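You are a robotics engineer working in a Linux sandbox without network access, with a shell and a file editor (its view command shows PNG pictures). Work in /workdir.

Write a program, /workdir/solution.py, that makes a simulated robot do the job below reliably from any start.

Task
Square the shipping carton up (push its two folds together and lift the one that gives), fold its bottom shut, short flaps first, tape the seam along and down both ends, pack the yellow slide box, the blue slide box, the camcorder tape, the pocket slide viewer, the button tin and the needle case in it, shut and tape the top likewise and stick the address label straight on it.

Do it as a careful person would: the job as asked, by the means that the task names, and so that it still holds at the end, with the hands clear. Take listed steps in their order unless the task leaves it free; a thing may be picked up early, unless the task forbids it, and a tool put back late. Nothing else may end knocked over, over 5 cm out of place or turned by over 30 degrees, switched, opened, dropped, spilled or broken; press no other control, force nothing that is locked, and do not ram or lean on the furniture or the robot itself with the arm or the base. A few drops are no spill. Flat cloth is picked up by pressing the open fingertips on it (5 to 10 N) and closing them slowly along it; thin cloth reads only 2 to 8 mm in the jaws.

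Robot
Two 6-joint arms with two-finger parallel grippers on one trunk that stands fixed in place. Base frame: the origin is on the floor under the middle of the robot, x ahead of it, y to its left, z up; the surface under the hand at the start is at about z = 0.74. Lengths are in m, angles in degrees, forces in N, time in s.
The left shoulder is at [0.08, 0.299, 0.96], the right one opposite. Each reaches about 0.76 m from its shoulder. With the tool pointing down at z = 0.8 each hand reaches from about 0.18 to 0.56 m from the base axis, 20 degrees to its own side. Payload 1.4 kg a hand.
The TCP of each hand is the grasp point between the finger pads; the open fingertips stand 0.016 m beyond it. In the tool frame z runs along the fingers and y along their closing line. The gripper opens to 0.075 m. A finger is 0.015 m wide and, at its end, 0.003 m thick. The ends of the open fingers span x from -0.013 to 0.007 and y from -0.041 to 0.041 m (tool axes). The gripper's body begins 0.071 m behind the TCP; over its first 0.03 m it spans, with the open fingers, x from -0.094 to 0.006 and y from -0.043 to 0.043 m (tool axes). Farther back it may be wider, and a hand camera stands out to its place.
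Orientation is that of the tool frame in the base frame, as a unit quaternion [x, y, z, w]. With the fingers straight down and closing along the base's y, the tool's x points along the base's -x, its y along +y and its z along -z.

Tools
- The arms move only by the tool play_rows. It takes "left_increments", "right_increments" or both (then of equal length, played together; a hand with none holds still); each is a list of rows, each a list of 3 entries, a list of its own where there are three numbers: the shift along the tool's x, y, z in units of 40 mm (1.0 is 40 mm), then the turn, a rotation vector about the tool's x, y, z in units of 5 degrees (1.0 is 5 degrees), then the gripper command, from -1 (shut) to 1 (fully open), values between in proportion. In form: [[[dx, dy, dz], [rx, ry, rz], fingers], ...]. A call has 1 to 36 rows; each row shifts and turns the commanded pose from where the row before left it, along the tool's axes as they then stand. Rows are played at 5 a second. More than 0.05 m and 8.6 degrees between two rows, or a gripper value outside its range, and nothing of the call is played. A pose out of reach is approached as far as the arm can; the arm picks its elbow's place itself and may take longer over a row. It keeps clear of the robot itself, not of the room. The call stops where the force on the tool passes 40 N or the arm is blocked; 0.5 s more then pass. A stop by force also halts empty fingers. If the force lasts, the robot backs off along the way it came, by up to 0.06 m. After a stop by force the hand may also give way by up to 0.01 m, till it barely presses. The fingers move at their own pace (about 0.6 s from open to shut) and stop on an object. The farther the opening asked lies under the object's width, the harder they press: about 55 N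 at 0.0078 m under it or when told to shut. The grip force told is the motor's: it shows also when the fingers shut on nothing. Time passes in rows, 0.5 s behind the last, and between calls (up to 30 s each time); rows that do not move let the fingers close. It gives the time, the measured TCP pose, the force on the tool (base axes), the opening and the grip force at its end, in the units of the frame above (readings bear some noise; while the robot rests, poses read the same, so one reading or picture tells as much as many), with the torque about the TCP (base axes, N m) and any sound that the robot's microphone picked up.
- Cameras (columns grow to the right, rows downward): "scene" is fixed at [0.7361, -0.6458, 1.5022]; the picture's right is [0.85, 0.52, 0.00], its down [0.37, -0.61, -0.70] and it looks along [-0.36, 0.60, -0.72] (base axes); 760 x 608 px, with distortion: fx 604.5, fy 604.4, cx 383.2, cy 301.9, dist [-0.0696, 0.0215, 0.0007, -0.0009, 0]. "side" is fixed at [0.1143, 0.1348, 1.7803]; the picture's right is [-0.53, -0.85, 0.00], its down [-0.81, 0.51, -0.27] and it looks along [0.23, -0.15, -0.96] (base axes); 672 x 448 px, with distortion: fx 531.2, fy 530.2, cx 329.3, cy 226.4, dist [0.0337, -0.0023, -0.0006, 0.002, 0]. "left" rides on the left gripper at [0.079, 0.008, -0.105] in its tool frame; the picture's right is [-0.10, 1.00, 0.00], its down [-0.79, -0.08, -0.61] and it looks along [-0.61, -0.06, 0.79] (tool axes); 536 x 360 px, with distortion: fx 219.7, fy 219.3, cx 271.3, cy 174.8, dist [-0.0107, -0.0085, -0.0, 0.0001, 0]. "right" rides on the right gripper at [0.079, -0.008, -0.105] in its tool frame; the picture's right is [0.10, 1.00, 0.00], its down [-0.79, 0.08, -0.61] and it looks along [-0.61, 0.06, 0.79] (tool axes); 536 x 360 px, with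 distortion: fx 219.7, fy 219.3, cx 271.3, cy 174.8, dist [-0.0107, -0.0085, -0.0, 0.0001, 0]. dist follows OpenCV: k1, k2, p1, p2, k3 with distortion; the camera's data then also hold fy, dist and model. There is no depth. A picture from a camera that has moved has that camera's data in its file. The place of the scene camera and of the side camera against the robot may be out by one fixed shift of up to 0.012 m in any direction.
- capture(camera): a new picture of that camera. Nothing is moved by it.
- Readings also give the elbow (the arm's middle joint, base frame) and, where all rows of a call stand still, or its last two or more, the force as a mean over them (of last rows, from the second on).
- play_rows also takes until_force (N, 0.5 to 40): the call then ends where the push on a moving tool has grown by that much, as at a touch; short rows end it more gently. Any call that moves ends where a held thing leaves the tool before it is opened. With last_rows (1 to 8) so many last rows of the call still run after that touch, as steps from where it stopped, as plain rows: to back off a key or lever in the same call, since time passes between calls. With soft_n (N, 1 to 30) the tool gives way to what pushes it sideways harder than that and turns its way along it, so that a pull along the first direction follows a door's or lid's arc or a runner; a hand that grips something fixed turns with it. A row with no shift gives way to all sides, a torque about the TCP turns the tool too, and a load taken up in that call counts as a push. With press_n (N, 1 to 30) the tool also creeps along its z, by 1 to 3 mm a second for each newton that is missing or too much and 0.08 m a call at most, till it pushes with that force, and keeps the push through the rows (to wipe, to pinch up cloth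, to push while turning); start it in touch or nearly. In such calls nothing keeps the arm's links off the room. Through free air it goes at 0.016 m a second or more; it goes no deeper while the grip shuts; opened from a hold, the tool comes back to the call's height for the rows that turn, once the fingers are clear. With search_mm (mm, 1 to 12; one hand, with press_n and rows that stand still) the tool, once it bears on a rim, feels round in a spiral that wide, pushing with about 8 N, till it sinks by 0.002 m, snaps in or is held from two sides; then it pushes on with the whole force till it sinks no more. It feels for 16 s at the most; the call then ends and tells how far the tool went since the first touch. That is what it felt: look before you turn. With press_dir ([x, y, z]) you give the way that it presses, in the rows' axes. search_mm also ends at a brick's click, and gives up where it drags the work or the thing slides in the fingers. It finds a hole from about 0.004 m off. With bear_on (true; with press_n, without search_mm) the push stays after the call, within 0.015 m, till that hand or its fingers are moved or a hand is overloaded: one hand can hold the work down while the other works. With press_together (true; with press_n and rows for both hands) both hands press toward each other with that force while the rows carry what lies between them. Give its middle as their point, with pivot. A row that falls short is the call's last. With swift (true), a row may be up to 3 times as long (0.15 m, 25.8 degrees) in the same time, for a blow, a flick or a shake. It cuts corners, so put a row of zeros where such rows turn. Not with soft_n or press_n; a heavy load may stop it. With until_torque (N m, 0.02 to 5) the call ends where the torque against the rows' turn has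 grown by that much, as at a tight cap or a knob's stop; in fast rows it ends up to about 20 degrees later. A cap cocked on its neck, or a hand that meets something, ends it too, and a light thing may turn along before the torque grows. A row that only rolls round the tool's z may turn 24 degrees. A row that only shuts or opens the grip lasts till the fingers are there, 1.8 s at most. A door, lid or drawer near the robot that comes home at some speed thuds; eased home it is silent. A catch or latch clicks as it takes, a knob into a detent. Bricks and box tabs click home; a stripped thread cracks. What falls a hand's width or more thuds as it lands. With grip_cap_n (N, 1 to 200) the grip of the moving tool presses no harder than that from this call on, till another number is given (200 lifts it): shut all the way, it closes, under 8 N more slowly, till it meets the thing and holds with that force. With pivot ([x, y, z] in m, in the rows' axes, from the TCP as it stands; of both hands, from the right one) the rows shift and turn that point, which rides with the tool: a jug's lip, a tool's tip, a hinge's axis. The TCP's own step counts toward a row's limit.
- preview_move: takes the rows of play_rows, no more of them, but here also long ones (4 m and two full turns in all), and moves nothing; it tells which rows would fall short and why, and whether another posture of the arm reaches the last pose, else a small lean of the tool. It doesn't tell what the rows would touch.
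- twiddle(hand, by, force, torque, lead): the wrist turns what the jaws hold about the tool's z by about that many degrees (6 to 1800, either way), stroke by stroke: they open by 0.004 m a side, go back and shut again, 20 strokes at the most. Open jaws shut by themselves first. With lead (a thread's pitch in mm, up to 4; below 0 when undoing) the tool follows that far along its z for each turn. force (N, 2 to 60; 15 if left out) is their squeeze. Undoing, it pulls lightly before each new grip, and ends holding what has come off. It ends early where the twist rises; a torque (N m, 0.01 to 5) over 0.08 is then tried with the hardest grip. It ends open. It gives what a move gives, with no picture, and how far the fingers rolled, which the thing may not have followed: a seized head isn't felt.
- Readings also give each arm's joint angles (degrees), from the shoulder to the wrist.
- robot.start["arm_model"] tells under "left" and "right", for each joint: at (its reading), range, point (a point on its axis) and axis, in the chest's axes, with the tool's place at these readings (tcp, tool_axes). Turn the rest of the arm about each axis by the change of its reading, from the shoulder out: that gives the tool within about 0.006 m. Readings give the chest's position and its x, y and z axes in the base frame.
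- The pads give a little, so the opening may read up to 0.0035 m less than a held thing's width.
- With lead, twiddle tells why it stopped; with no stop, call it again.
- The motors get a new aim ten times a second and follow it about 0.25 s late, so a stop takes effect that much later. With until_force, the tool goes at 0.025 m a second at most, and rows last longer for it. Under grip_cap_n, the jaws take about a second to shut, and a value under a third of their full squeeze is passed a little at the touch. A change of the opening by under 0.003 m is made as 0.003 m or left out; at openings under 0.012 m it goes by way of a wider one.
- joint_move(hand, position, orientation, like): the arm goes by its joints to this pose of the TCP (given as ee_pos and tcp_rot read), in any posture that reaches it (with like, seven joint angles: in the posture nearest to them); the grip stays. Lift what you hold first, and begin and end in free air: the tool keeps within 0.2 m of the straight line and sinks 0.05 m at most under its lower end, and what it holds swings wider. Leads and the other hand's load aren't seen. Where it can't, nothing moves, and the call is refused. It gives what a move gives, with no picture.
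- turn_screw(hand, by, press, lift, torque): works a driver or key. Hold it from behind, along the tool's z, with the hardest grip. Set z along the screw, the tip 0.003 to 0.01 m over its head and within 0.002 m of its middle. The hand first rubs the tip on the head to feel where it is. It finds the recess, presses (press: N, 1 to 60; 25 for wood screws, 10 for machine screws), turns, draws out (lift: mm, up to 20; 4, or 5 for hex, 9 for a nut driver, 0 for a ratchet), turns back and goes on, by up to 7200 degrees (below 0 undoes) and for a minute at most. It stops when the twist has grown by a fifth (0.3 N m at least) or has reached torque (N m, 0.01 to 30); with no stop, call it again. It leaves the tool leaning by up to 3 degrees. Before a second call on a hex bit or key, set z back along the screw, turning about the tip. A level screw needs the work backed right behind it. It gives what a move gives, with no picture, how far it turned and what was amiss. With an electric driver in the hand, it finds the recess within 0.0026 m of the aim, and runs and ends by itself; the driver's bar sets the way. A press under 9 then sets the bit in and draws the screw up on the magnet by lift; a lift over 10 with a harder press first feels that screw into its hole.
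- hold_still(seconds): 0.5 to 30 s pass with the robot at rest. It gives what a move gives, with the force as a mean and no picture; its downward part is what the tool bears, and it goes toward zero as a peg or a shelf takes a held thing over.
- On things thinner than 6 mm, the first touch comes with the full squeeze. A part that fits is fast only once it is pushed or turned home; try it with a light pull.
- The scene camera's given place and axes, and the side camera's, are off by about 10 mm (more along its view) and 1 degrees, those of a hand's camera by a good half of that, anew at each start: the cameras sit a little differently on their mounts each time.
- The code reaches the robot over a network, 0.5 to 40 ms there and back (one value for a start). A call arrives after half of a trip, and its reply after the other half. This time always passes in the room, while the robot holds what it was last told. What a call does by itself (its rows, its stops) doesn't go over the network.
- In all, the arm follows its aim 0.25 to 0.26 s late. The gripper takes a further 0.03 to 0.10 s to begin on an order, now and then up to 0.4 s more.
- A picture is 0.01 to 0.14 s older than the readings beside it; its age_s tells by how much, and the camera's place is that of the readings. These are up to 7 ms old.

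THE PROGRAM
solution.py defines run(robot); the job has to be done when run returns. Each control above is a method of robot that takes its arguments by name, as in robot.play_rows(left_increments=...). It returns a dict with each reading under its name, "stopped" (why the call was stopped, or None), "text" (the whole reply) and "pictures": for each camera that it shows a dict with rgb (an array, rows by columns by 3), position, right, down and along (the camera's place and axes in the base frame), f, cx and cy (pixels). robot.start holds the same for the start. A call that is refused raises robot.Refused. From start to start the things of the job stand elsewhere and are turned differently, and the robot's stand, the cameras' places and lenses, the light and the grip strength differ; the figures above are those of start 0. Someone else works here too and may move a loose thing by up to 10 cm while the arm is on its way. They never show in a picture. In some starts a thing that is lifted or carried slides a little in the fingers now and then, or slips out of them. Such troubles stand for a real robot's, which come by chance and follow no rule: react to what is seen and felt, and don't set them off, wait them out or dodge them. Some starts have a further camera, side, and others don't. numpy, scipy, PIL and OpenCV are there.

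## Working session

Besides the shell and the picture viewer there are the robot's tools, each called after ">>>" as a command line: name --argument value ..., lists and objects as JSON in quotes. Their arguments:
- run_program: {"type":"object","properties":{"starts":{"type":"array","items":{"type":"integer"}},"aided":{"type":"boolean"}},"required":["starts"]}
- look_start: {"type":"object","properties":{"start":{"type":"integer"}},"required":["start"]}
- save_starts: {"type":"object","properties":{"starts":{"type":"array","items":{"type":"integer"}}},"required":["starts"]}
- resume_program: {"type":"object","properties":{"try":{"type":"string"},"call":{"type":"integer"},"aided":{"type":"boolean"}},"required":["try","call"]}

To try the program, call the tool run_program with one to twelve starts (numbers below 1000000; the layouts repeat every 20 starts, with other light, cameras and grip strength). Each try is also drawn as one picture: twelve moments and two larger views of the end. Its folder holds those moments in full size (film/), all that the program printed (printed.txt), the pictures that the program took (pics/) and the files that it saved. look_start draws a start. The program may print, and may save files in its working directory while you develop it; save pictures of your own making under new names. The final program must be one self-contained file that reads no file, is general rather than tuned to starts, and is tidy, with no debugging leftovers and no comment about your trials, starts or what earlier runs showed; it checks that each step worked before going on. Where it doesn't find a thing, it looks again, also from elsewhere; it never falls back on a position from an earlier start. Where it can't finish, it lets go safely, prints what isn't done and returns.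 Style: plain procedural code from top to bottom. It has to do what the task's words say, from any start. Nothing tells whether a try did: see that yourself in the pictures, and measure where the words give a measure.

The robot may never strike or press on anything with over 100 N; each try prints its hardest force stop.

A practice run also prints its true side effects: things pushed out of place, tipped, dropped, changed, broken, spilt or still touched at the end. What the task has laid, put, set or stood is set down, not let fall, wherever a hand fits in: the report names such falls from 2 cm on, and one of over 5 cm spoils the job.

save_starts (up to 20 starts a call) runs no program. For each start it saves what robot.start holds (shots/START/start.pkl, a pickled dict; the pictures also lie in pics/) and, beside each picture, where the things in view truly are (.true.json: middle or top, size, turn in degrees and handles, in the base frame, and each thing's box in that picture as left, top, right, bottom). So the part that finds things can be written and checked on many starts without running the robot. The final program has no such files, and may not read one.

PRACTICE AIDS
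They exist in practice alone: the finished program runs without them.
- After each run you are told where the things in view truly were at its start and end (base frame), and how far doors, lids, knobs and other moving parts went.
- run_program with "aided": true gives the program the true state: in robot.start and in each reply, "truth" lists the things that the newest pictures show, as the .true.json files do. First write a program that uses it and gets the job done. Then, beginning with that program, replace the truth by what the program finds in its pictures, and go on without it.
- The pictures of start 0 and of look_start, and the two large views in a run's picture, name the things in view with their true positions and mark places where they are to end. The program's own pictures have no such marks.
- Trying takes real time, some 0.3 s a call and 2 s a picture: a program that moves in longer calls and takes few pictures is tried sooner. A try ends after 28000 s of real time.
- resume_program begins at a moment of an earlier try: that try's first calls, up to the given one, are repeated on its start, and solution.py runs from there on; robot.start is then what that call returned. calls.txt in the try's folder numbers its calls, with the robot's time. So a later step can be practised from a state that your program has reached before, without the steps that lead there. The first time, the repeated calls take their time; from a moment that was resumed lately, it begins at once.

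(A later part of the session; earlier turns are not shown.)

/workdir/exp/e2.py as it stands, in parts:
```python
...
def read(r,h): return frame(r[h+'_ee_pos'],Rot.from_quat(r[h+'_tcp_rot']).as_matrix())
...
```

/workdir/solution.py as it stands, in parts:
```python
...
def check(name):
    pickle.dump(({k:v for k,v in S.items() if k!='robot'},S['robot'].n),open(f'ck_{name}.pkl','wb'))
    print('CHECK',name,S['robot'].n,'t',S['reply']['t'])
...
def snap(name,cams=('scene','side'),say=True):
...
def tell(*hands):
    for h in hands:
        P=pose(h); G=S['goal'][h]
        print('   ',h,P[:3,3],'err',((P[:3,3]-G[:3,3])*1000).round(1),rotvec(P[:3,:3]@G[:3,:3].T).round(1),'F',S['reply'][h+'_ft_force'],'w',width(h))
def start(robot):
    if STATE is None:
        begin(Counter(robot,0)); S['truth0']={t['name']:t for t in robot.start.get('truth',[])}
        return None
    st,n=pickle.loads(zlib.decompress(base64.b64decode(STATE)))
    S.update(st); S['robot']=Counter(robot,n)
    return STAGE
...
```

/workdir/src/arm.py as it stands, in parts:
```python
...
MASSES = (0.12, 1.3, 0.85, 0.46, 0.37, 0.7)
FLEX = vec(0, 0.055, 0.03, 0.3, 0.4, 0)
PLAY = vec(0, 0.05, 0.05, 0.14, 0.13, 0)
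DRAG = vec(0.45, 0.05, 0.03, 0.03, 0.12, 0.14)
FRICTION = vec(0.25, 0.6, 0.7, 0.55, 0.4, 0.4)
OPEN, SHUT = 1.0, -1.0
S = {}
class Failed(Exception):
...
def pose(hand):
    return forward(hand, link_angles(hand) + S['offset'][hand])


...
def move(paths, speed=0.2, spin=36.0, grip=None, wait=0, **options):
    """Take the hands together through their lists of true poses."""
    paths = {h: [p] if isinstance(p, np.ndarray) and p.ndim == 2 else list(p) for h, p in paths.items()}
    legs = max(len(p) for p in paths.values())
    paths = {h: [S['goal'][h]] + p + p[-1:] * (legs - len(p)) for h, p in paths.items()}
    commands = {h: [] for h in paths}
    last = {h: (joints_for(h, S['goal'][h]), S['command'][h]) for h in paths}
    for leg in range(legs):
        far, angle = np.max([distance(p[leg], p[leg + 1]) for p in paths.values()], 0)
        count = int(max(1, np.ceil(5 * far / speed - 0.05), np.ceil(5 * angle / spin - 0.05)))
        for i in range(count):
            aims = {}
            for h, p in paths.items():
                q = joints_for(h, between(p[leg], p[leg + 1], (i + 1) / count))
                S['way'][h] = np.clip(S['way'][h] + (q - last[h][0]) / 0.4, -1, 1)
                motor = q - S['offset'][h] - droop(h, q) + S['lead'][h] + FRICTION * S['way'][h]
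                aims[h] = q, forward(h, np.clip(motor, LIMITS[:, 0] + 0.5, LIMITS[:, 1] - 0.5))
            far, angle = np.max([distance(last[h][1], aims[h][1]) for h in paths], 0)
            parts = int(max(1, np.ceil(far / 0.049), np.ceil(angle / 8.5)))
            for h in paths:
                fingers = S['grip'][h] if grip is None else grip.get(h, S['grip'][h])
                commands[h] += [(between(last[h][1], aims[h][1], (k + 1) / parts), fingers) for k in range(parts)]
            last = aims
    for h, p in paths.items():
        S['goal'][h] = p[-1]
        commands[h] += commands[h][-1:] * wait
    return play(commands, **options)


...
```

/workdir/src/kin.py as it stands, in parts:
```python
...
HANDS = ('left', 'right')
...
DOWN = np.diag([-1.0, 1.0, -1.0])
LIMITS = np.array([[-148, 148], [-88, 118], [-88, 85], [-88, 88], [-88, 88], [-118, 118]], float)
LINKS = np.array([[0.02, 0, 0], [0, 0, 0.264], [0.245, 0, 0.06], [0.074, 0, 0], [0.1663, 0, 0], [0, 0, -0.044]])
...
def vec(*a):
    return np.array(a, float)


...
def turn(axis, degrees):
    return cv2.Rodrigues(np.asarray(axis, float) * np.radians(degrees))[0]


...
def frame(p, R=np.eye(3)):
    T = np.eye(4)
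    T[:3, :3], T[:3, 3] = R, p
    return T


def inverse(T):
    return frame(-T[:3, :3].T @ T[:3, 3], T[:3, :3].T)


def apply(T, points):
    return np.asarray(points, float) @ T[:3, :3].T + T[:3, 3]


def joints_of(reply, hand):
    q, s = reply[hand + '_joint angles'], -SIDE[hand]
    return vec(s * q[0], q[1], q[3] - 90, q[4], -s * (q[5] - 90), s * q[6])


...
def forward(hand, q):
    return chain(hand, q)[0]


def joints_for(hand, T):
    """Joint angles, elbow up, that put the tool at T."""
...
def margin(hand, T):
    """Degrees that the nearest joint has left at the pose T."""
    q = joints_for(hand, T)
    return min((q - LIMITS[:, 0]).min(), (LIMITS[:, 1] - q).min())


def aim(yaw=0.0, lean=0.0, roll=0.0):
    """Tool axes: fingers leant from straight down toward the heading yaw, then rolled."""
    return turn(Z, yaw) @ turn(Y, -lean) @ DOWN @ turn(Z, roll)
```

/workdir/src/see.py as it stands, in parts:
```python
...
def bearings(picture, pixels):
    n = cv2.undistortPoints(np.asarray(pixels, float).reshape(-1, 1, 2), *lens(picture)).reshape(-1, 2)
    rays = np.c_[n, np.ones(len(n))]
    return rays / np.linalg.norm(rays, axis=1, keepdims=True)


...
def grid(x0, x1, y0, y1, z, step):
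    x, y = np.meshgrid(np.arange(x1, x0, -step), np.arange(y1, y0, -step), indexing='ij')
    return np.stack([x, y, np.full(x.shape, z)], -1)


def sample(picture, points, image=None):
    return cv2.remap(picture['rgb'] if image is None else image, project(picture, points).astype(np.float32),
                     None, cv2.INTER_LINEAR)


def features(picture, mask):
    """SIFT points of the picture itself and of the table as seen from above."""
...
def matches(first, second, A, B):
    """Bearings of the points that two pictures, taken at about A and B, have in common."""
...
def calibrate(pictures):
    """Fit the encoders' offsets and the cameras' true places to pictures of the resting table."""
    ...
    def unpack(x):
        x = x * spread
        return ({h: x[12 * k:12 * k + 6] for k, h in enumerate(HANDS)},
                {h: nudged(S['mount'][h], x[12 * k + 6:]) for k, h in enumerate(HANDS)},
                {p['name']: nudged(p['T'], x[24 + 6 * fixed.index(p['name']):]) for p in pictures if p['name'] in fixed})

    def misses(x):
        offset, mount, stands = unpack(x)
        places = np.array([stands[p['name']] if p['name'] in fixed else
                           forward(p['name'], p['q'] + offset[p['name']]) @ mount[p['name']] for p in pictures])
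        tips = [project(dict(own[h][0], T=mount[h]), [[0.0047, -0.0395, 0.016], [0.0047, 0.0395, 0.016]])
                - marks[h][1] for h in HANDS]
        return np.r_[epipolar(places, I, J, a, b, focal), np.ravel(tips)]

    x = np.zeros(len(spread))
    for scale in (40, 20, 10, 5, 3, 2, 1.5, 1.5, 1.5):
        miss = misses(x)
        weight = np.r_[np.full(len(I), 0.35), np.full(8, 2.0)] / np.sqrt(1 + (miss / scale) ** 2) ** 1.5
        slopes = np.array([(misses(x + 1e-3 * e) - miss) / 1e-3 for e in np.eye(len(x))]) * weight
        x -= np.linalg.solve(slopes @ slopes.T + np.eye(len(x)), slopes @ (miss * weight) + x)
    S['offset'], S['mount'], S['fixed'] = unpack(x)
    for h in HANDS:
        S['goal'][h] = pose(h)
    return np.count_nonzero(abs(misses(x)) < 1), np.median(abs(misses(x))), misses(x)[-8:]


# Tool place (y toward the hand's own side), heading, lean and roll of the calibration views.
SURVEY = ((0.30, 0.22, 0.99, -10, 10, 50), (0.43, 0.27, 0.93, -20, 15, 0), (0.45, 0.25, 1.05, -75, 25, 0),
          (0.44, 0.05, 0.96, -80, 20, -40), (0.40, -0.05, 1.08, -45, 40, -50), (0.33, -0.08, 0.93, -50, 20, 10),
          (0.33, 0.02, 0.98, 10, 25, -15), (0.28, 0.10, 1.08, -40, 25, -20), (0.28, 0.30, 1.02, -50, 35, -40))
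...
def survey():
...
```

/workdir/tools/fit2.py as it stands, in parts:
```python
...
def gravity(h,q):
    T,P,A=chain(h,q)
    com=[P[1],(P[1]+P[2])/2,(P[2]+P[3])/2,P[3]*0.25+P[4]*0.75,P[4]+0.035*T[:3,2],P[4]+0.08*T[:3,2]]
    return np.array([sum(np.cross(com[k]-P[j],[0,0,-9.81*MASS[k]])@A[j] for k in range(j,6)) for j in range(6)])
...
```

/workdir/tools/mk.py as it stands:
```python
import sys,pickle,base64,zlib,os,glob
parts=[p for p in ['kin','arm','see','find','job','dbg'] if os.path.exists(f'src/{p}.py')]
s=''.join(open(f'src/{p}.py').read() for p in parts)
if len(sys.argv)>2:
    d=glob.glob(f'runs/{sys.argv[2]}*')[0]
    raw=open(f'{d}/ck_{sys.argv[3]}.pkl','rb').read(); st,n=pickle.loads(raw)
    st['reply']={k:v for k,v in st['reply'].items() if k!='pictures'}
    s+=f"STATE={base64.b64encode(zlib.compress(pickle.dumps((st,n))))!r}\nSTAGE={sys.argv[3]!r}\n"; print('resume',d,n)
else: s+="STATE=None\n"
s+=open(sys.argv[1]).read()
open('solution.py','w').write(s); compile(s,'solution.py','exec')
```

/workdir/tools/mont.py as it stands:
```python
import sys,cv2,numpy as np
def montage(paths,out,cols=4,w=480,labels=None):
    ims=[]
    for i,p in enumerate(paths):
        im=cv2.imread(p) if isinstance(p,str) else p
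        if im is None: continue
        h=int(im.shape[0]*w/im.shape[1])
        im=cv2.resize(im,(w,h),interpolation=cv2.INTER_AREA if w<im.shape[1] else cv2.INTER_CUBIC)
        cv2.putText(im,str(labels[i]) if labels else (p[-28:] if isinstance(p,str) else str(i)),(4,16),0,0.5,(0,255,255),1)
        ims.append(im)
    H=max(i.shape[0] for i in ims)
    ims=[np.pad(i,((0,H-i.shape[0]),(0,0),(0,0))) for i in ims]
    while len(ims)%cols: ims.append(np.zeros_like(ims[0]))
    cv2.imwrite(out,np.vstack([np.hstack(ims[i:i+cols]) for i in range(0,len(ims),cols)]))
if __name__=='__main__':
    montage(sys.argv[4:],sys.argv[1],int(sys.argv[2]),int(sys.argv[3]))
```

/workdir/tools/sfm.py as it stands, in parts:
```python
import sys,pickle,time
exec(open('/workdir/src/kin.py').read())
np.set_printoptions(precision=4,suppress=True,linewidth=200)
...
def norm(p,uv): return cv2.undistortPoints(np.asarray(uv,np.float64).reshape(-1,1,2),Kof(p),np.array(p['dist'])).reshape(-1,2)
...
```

View /workdir/v/m.png

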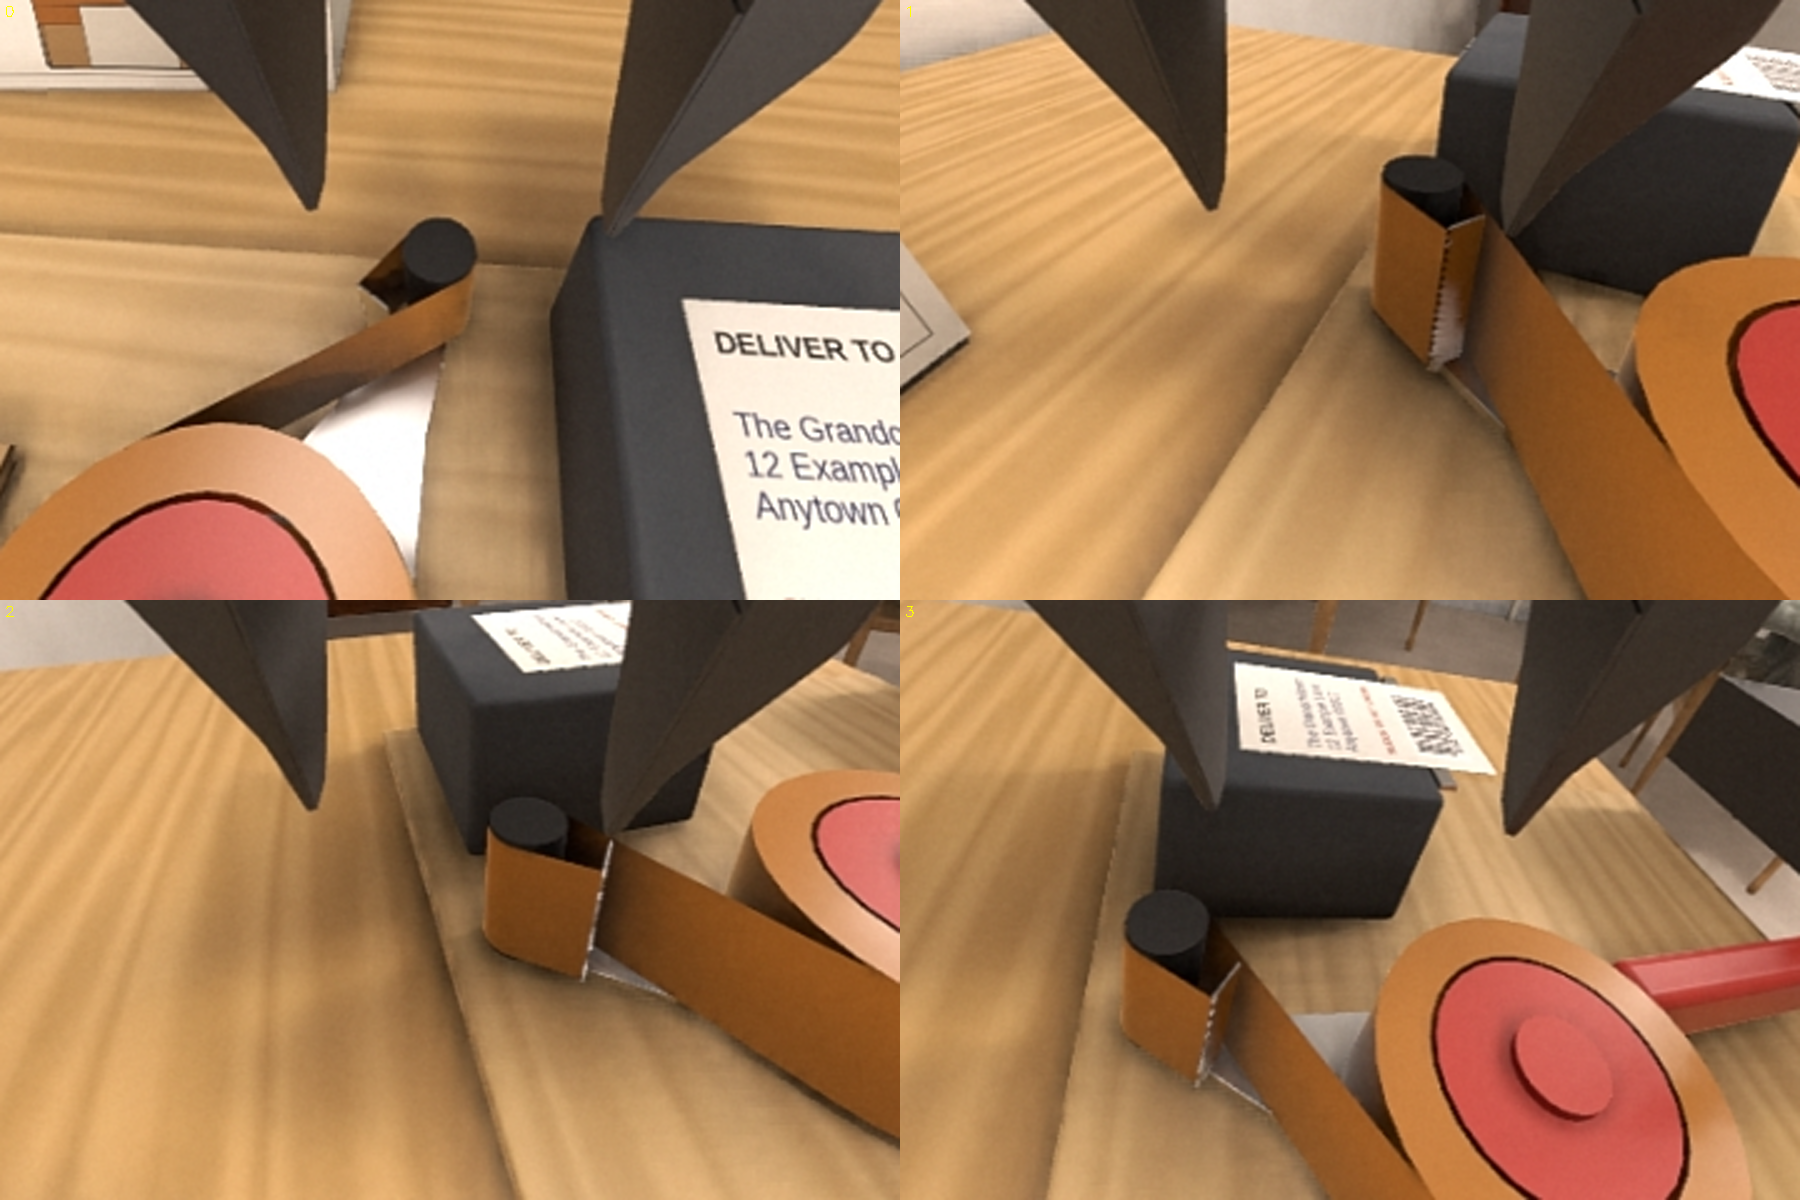

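```bash
cd /workdir; cat > tools/lib.py <<'E'
import sys,pickle,glob,os,json
sys.path.insert(0,'/workdir/tools')
from mont import montage
for _p in ['kin','arm','see','find','job']:
    if os.path.exists(f'/workdir/src/{_p}.py'): exec(compile(open(f'/workdir/src/{_p}.py').read(),_p+'.py','exec'))
np.set_printoptions(precision=3,suppress=True,linewidth=200)
def rd(r): return glob.glob(f'/workdir/runs/{r}*')[0]
def snaps(r,pat='*'): return [pickle.load(open(f,'rb')) for f in sorted(glob.glob(f'{rd(r)}/snap_{pat}.pkl'))]
def plan(p,x0,x1,y0,y1,z,step,tick=0.02,T=np.eye(4)):
    im=sample(p,apply(T,grid(x0,x1,y0,y1,z,step)))[...,::-1].copy()
    for x in np.arange(np.ceil(x0/tick)*tick,x1,tick):
        cv2.putText(im,'%d'%round(x*1000),(0,int((x1-x)/step)+4),0,0.4,(255,0,0),1)
        for y in np.arange(np.ceil(y0/tick)*tick,y1,tick):
            cv2.circle(im,(int(round((y1-y)/step)),int(round((x1-x)/step))),1,(255,255,0),-1)
    for y in np.arange(np.ceil(y0/tick)*tick,y1,tick): cv2.putText(im,'%d'%round(y*1000),(int((y1-y)/step)-12,10),0,0.4,(255,0,0),1)
    return im
E
python3 - <<'E'
exec(open('tools/lib.py').read())
sn=snaps('004')
print(sn[0][1]['red tape gun'])
G=frame([0.344,-0.242,0],turn(Z,5))
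ims=[plan(sn[i][0][0],0.09,0.17,-0.08,0.0,z,0.00015,0.01,G) for i,z in ((0,0.803),(1,0.803),(3,0.803))]
st,n=pickle.load(open(rd('004')+'/ck_cal.pkl','rb')); S.update(st)
pics,_=pickle.load(open(rd('004')+'/survey.pkl','rb'))
for p in pics: p['T']=S['fixed'][p['name']] if p['name'] in S['fixed'] else forward(p['name'],p['q']+S['offset'][p['name']])@S['mount'][p['name']]
im2=[plan(pics[i],-0.17,0.17,-0.09,0.09,z,0.00045,0.02,G) for i,z in ((10,0.803),(19,0.803),(20,0.803),(20,0.794))]
a=np.hstack(ims); b=np.hstack(im2); w=min(a.shape[1],b.shape[1])
cv2.imwrite('v/m.png',np.vstack([a[:,:w],b[:,:w]]))
E
```

```text
{'name': 'red tape gun', 'centre': [0.344, -0.242, 0.778], 'size': [0.307, 0.125, 0.058], 'yaw': 5.0, 'tilt': 0, 'foot_top_z': [0.749, 0.807], 'handles': [[0.253, -0.267, 0.778]]}
```

View /workdir/v/m.png

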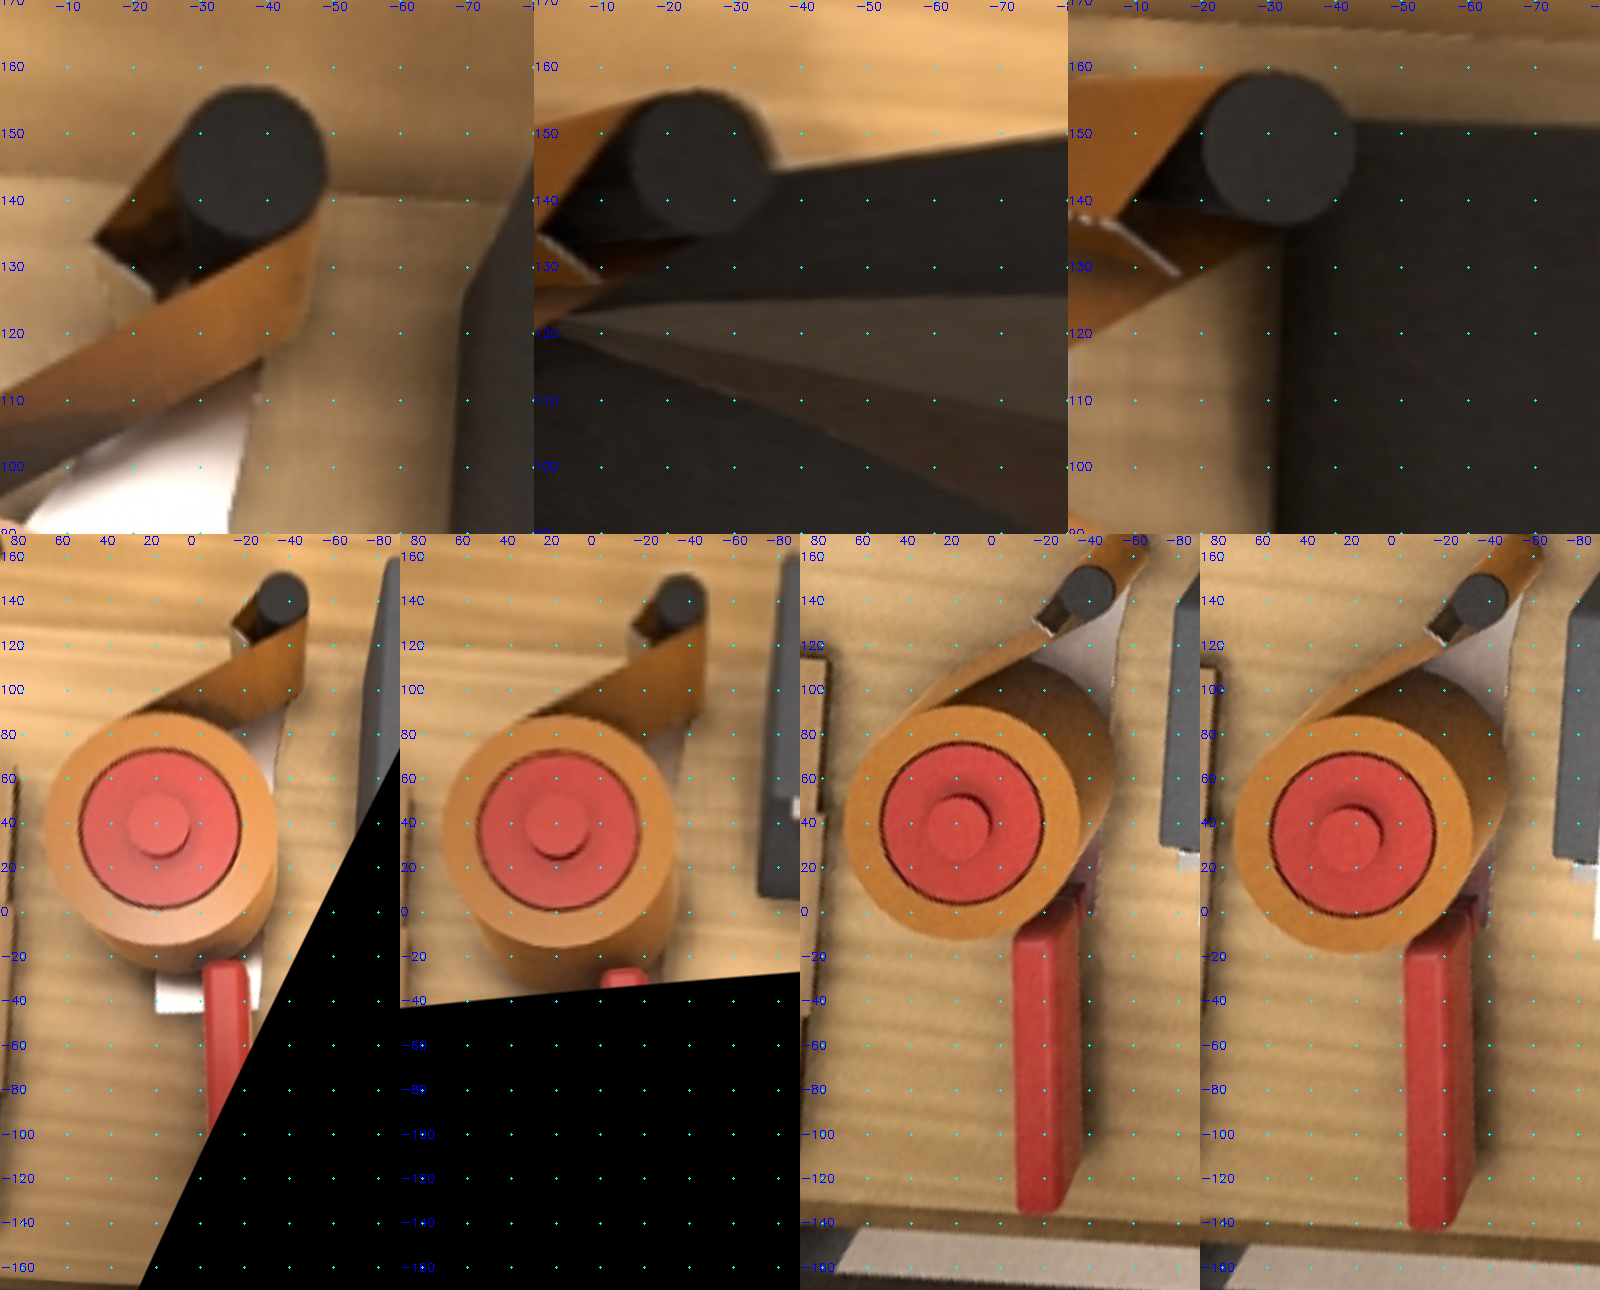

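```bash
cd /workdir; cat >> tools/lib.py <<'E'
def survey_of(r):
    st,n=pickle.load(open(rd(r)+'/ck_cal.pkl','rb')); S.update(st)
    pics,_=pickle.load(open(rd(r)+'/survey.pkl','rb'))
    for p in pics: p['T']=S['fixed'][p['name']] if p['name'] in S['fixed'] else forward(p['name'],p['q']+S['offset'][p['name']])@S['mount'][p['name']]
    return pics
def tri(obs):
    H=np.zeros((3,3)); g=np.zeros(3)
    for p,uv in obs:
        r=p['T'][:3,:3]@bearings(p,uv)[0]; A=np.eye(3)-np.outer(r,r); H+=A; g+=A@p['T'][:3,3]
    return np.linalg.solve(H,g)
def cloud(pics):
    F=[features(p,S['free'].get(p['name'],np.full(p['rgb'].shape[:2],255,np.uint8))) for p in pics]; out=[]
    for i in range(len(pics)):
        for j in range(i):
            A,B=pics[i]['T'],pics[j]['T']; a,b=matches(F[i],F[j],A,B)
            if len(a)==0: continue
            ra,rb=a@A[:3,:3].T,b@B[:3,:3].T; d=B[:3,3]-A[:3,3]; c=(ra*rb).sum(1)
            s=(ra@d-c*(rb@d))/(1-c*c); t=(c*(ra@d)-rb@d)/(1-c*c); P=A[:3,3]+ra*s[:,None]; Q=B[:3,3]+rb*t[:,None]
            k=(c<0.96)&(np.linalg.norm(P-Q,axis=1)<0.002); out.append(np.c_[(P+Q)[k]/2,np.tile([i,j],(k.sum(),1))])
    return np.vstack(out)
E
python3 - <<'E'
exec(open('tools/lib.py').read())
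pics=survey_of('004'); P=cloud(pics)
def reg(n,x0,x1,y0,y1):
    k=(P[:,0]>x0)&(P[:,0]<x1)&(P[:,1]>y0)&(P[:,1]<y1); print(n,k.sum(),np.percentile(P[k,2],[10,25,50,75,90])*1000 if k.any() else '')
reg('label 824',0.36,0.465,-0.42,-0.35); reg('carton 762',0.19,0.42,-0.13,0.06); reg('board 749',0.44,0.51,-0.2,0.22); reg('table 740',0.53,0.58,-0.4,0.4); reg('yellow 779',0.41,0.47,0.28,0.32); reg('roll',0.35,0.41,-0.25,-0.2)
print(np.bincount(P[:,3:].astype(int).ravel()))
montage([cv2.rotate(p['rgb'][...,::-1],cv2.ROTATE_180) for p in pics[:20]],'v/m.png',5,380)
E
```

```text
label 824 20 [814.966 817.102 821.107 821.91  822.306]
carton 762 25 [749.547 755.353 756.629 758.309 982.592]
board 749 96 [730.249 737.117 742.355 748.433 758.317]
table 740 189 [723.966 728.923 732.871 740.297 748.375]
yellow 779 125 [769.988 771.161 772.169 773.237 774.352]
roll 1 [793.641 793.641 793.641 793.641 793.641]
[232 228 281 281 381 112 446 404 390 283 182 235 298 461 402 201 400 503 309 318 108 639]
```

View /workdir/v/m.png

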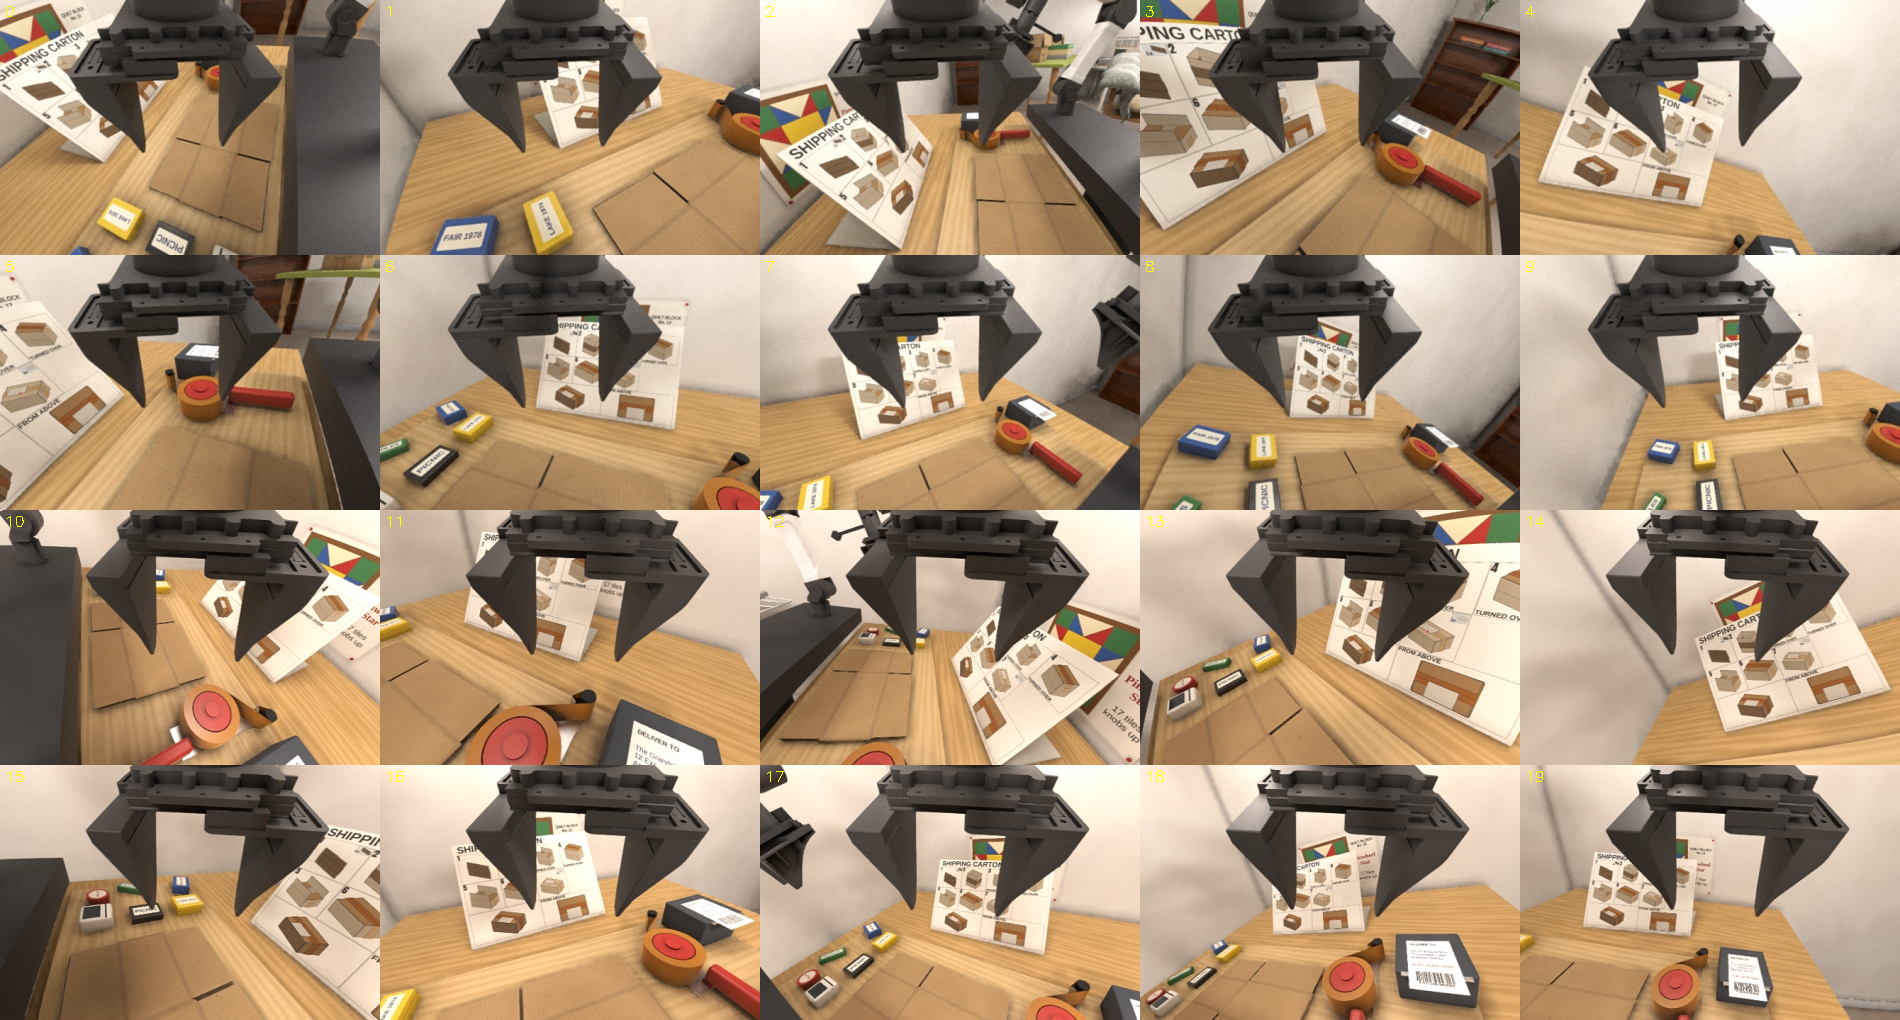

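```bash
cd /workdir; cat > tools/fit4.py <<'E'
import sys; sys.path.insert(0,'tools')
from fit2 import *
runs=[]
for s in (1,5,0):
    D=pickle.load(open(f'runs/003_start{s}/data.pkl','rb'))
    Ts,T0,I,J,a,b,e,H,S_,fs=pickle.load(open(f'v/003_start{s}_sfm.pkl','rb'))
    k=np.nonzero((e<0.8)&(J>=2))[0][::2]; I,J,a,b=I[k],J[k],a[k],b[k]
    Q=[joints_of(d[1],d[0]) if d[1] else None for d in D]
    mount={h:np.mean([inverse(forward(h,q))@T for d,q,T in zip(D,Q,T0) if d[0]==h],0) for h in HANDS}
    Q=[joints_for(d[0],T@np.linalg.inv(mount[d[0]])) if d[1] else None for d,T in zip(D,T0)]
    Gv=[gravity(d[0],q) if d[1] else None for d,q in zip(D,Q)]
    FR=vec(0.25, 0.6, 0.7, 0.55, 0.4, 0.4)
    Tr=[np.clip(q-joints_for(d[0],d[3]),-1.5*FR,1.5*FR) if d[1] else None for d,q in zip(D,Q)]
    if s==0: Tr=[-FR*np.tanh((Q[i]-Q[i-1])/3) if Q[i] is not None and Q[i-1] is not None else np.zeros(6) for i in range(len(D))]
    truth={}
    for d in D:
        for t in d[4]: truth[t['name']]=t
    runs.append(dict(h=[d[0] for d in D],Q=Q,Gv=Gv,Tr=Tr,mount=mount,I=I,J=J,a=a,b=b,truth=truth))
def places(r,u,t):
    out=[]
    for h,q,g,tr in zip(r['h'],r['Q'],r['Gv'],r['Tr']):
        if q is None: out.append(np.eye(4)); continue
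        o=t[12*(h=='right'):]
        out.append(forward(h,q+o[:6]+u[:6]*g+u[6:12]*np.tanh(g/0.1)+u[12:18]*tr)@r['mount'][h]@frame(o[6:9]/1000,turn(o[9:12],1)))
    return np.array(out)
def geo(r,T):
    ra,rb=np.einsum('nij,nj->ni',T[r['I'],:3,:3],r['a']),np.einsum('nij,nj->ni',T[r['J'],:3,:3],r['b']); d=T[r['J'],:3,3]-T[r['I'],:3,3]
    ca,cb=np.cross(d,ra),np.cross(d,rb); e=220*(ra*cb).sum(1)/np.sqrt((ca*ca+cb*cb).sum(1))
    c=(ra*rb).sum(1); s=((ra*d).sum(1)-c*(rb*d).sum(1))/(1-c*c+1e-9)
    return e,T[r['I'],:3,3]+ra*s[:,None],c
pr=np.r_[[0.5]*18,([2,1,1,3,3,4,5,5,10,.5,.5,.5]*2)*3]; x=np.zeros(len(pr))
names=['address label','yellow slide box','blue slide box','camcorder tape']
for it,(sc,wz) in enumerate([(30,0),(10,0),(2,0),(1,0),(1,1),(1,1)]):
    H=np.diag(pr**-2.); g=x/pr**2
    for n,r in enumerate(runs):
        idx=np.r_[0:18,18+24*n:42+24*n]
        e,P,c=geo(r,places(r,x[:18],x[idx[18:]])); zt=np.zeros(len(P)); rep=[]
        for nm in names:
            t=r['truth'][nm]; top=t['centre'][2]+t['size'][2]/2
            if t['tilt']: continue
            k=(np.linalg.norm(P[:,:2]-t['centre'][:2],axis=1)<(0.04 if nm[0]=='a' else 0.022))&(abs(P[:,2]-top)<0.012)&(c<0.94); zt[k]=top; rep.append(np.median(P[k,2]-top)*1000 if k.any() else 99)
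        k=zt>0
        def f(y):
            e,P,c=geo(r,places(r,y[:18],y[18:])); return np.r_[e,(P[k,2]-zt[k])*300]
        y=x[idx]; m=f(y); w=np.r_[np.full(len(e),.3),np.full(k.sum(),wz)]/(1+(m/sc)**2)
        Jm=np.array([(f(y+1e-3*v)-m)/1e-3 for v in np.eye(len(y))])*w
        H[np.ix_(idx,idx)]+=Jm@Jm.T; g[idx]+=Jm@(m*w)
        if it in(3,5): print(it,np.sqrt((e**2).mean()).round(3),'dz',np.array(rep),'\n   ',y[18:30],y[30:])
    if it in(3,5): print(x[:18].reshape(3,6).round(3).tolist())
    x=x-np.linalg.solve(H,g)
E
timeout 550 python3 tools/fit4.py
```

```text
3 0.423 dz [-3.09 -4.62 -5.72 -2.4 ] 
    [  1.62  -0.23   0.39   1.88   0.1    1.45  -2.06   3.32 -13.58  -0.48  -0.46  -0.27] [ 2.03 -0.36 -0.05 -2.01 -0.13 -1.43  6.79  1.04 -2.67  0.1  -0.18 -0.35]
3 0.44 dz [-4.36 -5.03 -4.92 -1.41] 
    [ 0.3  -0.31  0.57  0.38  1.16 -9.01  2.64  6.98  8.09 -0.38 -0.07 -0.29] [ 0.3  -0.06 -0.11 -0.19  0.44  0.12  2.99 -1.9  -9.47 -0.79  0.01 -0.07]
3 0.574 dz [-0.34 -4.92 -2.04] 
    [-2.27 -0.49  0.29 -1.72  0.25  0.08  1.68  2.52 -5.39 -0.22  0.14  0.07] [-2.93  0.31 -0.25  4.41  2.02  1.8   4.21 -2.68  7.43  0.16 -0.4  -0.38]
[[0.0, 0.065, 0.01, 0.238, 0.244, 0.0], [0.0, 0.22, 0.211, 0.138, 0.12, 0.0], [0.569, 0.067, 0.042, 0.025, 0.143, 0.108]]
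5 0.428 dz [-1.19 -2.23 -2.88 -0.31] 
    [  1.64  -0.38   0.18   2.16   0.1    1.48  -2.05   3.48 -14.01  -0.52  -0.46  -0.27] [ 2.05 -0.58 -0.17 -1.77 -0.13 -1.43  6.69  1.25 -2.99  0.08 -0.17 -0.34]
5 0.446 dz [-2.45 -3.22 -3.39  0.27] 
    [ 0.22 -0.45  0.45  0.61  1.17 -9.02  2.59  7.68  7.86 -0.35 -0.07 -0.29] [ 0.27 -0.18 -0.27  0.09  0.42  0.1   3.05 -1.51 -9.77 -0.78  0.01 -0.07]
5 0.597 dz [ 0.04 -3.84 -1.2 ] 
    [-2.29 -0.52  0.17 -1.56  0.27  0.07  1.52  2.69 -5.27 -0.21  0.14  0.07] [-2.92  0.09  0.17  4.13  2.05  1.77  4.09 -1.51  7.1   0.17 -0.4  -0.38]
[[0.0, 0.069, 0.027, 0.187, 0.137, 0.0], [0.0, 0.208, 0.134, 0.127, 0.124, 0.0], [0.583, 0.063, 0.039, 0.038, 0.142, 0.114]]
```

```bash
cd /workdir; python3 - <<'E'
s=open('tools/fit4.py').read()
s=s.replace("def geo(r,T):\n    ra,rb=np.einsum('nij,nj->ni',T[r['I'],:3,:3],r['a']),np.einsum('nij,nj->ni',T[r['J'],:3,:3],r['b'])","""def fixl(a,I,L):
    L=L.reshape(2,-1)[(I>=47)*1]; n=a[:,:2]/a[:,2:]; n=n*(1+L[:,:1]/100+L[:,3:4]/100*(n*n).sum(1,keepdims=True))+L[:,1:3]/220; n[:,1]*=1+L[:,4]/100
    a=np.c_[n,np.ones(len(n))]; return a/np.linalg.norm(a,axis=1,keepdims=True)
def geo(r,T,L):
    ra,rb=np.einsum('nij,nj->ni',T[r['I'],:3,:3],fixl(r['a'],r['I'],L)),np.einsum('nij,nj->ni',T[r['J'],:3,:3],fixl(r['b'],r['J'],L))""")
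s=s.replace("([2,1,1,3,3,4,5,5,10,.5,.5,.5]*2)*3","([2,1,1,3,3,4,5,5,10,.5,.5,.5]*2+[1,2,2,1,.5]*2)*3").replace("18+24*n:42+24*n","18+34*n:52+34*n")
s=s.replace("x[idx[18:]]))","x[idx[18:]]),x[idx[42:]])").replace("y[18:])); return","y[18:]),y[42:]); return").replace("y[30:])","y[30:42],y[42:])")
open('tools/fit5.py','w').write(s)
E
timeout 550 python3 tools/fit5.py
```

```text
3 0.42 dz [-2.91 -4.44 -5.39 -2.29] 
    [  1.62  -0.24   0.39   1.88   0.1    1.46  -2.32   3.57 -13.53  -0.44  -0.48  -0.28] [ 2.03 -0.37 -0.06 -2.   -0.13 -1.42  6.33  1.   -3.2   0.19 -0.22 -0.37] [-0.02  0.25  0.13  0.03  0.11 -0.13  0.44  0.44 -0.03  0.08]
3 0.441 dz [-4.45 -4.82 -4.93 -1.31] 
    [ 0.3  -0.29  0.58  0.37  1.16 -8.99  1.9   7.53  7.94 -0.34 -0.1  -0.3 ] [ 0.31 -0.08 -0.04 -0.25  0.44  0.14  2.63 -1.9  -8.55 -0.72 -0.02 -0.08] [-0.14  0.54 -0.02 -0.    0.29  0.23  0.33  0.34  0.02  0.06]
3 0.564 dz [-0.84 -5.24 -2.35] 
    [-2.24 -0.48  0.36 -1.78  0.25  0.1   1.13  2.61 -6.27 -0.13  0.1   0.05] [-2.92  0.38 -0.28  4.38  2.02  1.81  3.77 -1.96  5.36  0.07 -0.44 -0.41] [-0.13  0.41  0.36 -0.05 -0.02 -0.55  0.54 -0.76 -0.18  0.36]
[[0.0, 0.065, 0.006, 0.221, 0.197, 0.0], [0.0, 0.225, 0.237, 0.139, 0.121, 0.0], [0.565, 0.066, 0.04, 0.026, 0.142, 0.104]]
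5 0.425 dz [-1.14 -2.07 -2.71 -0.24] 
    [  1.63  -0.36   0.2    2.12   0.1    1.49  -2.21   4.02 -14.32  -0.49  -0.47  -0.27] [ 2.06 -0.56 -0.15 -1.8  -0.12 -1.42  6.26  1.46 -3.48  0.15 -0.2  -0.35] [-0.09  0.15 -0.04  0.03  0.17 -0.08  0.4   0.3  -0.02  0.11]
5 0.449 dz [-2.5  -3.05 -3.4   0.37] 
    [ 0.22 -0.42  0.49  0.55  1.17 -9.    1.65  8.44  7.49 -0.3  -0.12 -0.3 ] [ 0.28 -0.17 -0.19 -0.01  0.42  0.11  2.8  -1.26 -8.98 -0.74 -0.01 -0.09] [-0.15  0.76 -0.04  0.    0.28  0.23  0.25  0.17  0.04  0.1 ]
5 0.585 dz [-0.33 -3.86 -1.19] 
    [-2.26 -0.5   0.24 -1.64  0.26  0.09  0.82  3.3  -6.33 -0.19  0.1   0.06] [-2.91  0.18  0.09  4.12  2.06  1.78  3.55 -0.41  4.96  0.01 -0.44 -0.4 ] [-0.17  0.53 -0.06 -0.    0.09 -0.48  0.57 -1.21 -0.18  0.4 ]
[[0.0, 0.069, 0.022, 0.154, 0.05, 0.0], [0.0, 0.209, 0.172, 0.128, 0.125, 0.0], [0.58, 0.062, 0.038, 0.037, 0.142, 0.111]]
```

```bash
cd /workdir; python3 - <<'E'
s=open('src/arm.py').read()
s=s.replace("FLEX = vec(0, 0.055, 0.03, 0.3, 0.4, 0)","FLEX = vec(0, 0.068, 0.02, 0.21, 0.18, 0)").replace("PLAY = vec(0, 0.05, 0.05, 0.14, 0.13, 0)","PLAY = vec(0, 0.2, 0.17, 0.13, 0.12, 0)").replace("DRAG = vec(0.45, 0.05, 0.03, 0.03, 0.12, 0.14)","DRAG = vec(0.57, 0.065, 0.04, 0.03, 0.14, 0.11)")
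s=s.replace("""                S['way'][h] = np.clip(S['way'][h] + (q - last""","""                if np.any(q < LIMITS[:, 0] - 8) or np.any(q > LIMITS[:, 1] + 8) or q[2] < -76:
                    raise Failed(f'the {h} arm cannot reach a pose on its way (joints {q.round()})')
                S['way'][h] = np.clip(S['way'][h] + (q - last""")
s+='''

def tip(point, R):
    """The pose that has the fingertips at the point."""
    return frame(np.asarray(point) - 0.016 * R[:, 2], R)


def swing(goals, grip=None, **options):
    """Go through free air by the joints' shortest way."""
    paths = {}
    for h, T in goals.items():
        a, b = joints_for(h, S['goal'][h]), joints_for(h, T)
        paths[h] = a, b
    count = int(max(abs(b - a).max() for a, b in paths.values()) / 14) + 1
    return move({h: [forward(h, q) for q in np.linspace(a, b, count + 1)[1:]] for h, (a, b) in paths.items()},
                grip=grip, **options)
'''
open('src/arm.py','w').write(s)
s=open('src/kin.py').read()
s=s.replace("[-88, 85]","[-70, 85]")
open('src/kin.py','w').write(s)
s=open('src/see.py').read()
a=s.index('SURVEY = '); b=s.index('PARK = ')
s=s[:a]+'''SURVEY = ((0.30, 0.22, 0.99, -10, 5, 50), (0.33, 0.33, 0.93, 0, -12, 0), (0.45, 0.25, 0.98, -60, 25, 0),
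          (0.44, 0.05, 0.94, -80, 10, -40), (0.40, -0.05, 1.08, -45, 35, -50), (0.33, -0.08, 0.93, -50, 10, 10),
          (0.33, 0.02, 0.96, 30, 25, 0), (0.28, 0.10, 0.95, -40, -8, -30), (0.28, 0.30, 0.98, -50, 35, -40),
          (0.36, 0.27, 0.95, 60, 8, -10), (0.27, 0.33, 1.0, 0, 0, -20))
'''+s[b:]
s=s.replace("""    S['offset'], S['mount'], S['fixed'] = unpack(x)
    for h in HANDS:
        S['goal'][h] = pose(h)
    return np.count_nonzero(abs(misses(x)) < 1), np.median(abs(misses(x))), misses(x)[-8:]""","""    miss = misses(x)
    S['offset'], S['mount'], S['fixed'] = unpack(x)
    for h in HANDS:
        S['goal'][h] = pose(h)
    return np.count_nonzero(abs(miss) < 1), np.median(abs(miss)), miss[-8:]""")
open('src/see.py','w').write(s)
E
cat > exp/e4.py <<'E'
def run(robot):
    if start(robot) is None:
        pics=survey(); pickle.dump((pics,S['mount']),open('survey.pkl','wb'))
        print(calibrate(pics))
        print(S['offset'],{h:S['mount'][h][:3,3] for h in HANDS})
        check('cal')
    cx,cy,_=S['truth0']['shipping carton']['centre']
    x=cx-0.015
    RL=turn(X,-5)@aim(0,8); RR=turn(X,15)@aim(0,8)
    swing({'left':tip([x,cy+0.122,0.83],RL),'right':tip([x,cy-0.272,0.83],RR)},grip={'left':SHUT,'right':SHUT})
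    snap('above',['left','right'])
    for z in (0.765,0.757,0.753,0.749,0.745,0.741,0.737):
        move({'left':tip([x,cy+0.122,z],RL),'right':tip([x,cy-0.272,z],RR)},speed=0.08); print(z); tell('left','right')
    move({'left':tip([x,cy+0.114,0.749],RL),'right':tip([x,cy-0.272,0.752],RR)},speed=0.08)
    check('down')
    for d in (0.0,0.01,0.02,0.03,0.04):
        move({'left':tip([x,cy+0.114-d/2,0.749],RL),'right':tip([x,cy-0.262+d/2,0.752],RR)},speed=0.03); snap('push',['scene']); tell('left','right')
    for a in (5,10,20,30,45,60,75,90):
        c,s=np.cos(np.radians(a)),np.sin(np.radians(a)); k=0.02*max(0,1-a/60)
        move({'left':tip([x,cy+0.114-k,0.749],turn(X,-a/90*25)@RL),'right':tip([x,cy-0.112-0.15*c+k,0.752+0.143*s],turn(X,a/90*25)@RR)},speed=0.04); snap('lift%d'%a,['scene']); tell('left','right')
    check('sq')
E
python3 tools/mk.py exp/e4.py; python3 - <<'E'
exec(open('solution.py').read())
for x,y,z,yaw,lean,roll in SURVEY:
    T=frame([x,y,z],aim(yaw,lean,roll)); print(joints_for('left',T).round(),margin('left',T).round())
E
```

```text
[-25.  -1.  13.  73.   1.  35.] 15.0
[ 5. 22.  4. 77.  1.  5.] 11.0
[ -4.  19.  -8.  64. -21.  54.] 24.0
[-31.  51. -50.  82.  -7.   8.] 6.0
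[-41.  28. -37.  64.  -2. -47.] 24.0
[-55.  49. -44.  76.   1.   5.] 12.0
[-50.  23. -10.  72.  25. -79.] 16.0
[-38.  22.  -3.  79.   0. -28.] 9.0
[ 19. -18.  32.  61. -32.  25.] 27.0
[ -2.   6.  14.  66.   7. -71.] 22.0
[ 10.  -4.  13.  80.   0. -10.] 8.0
```

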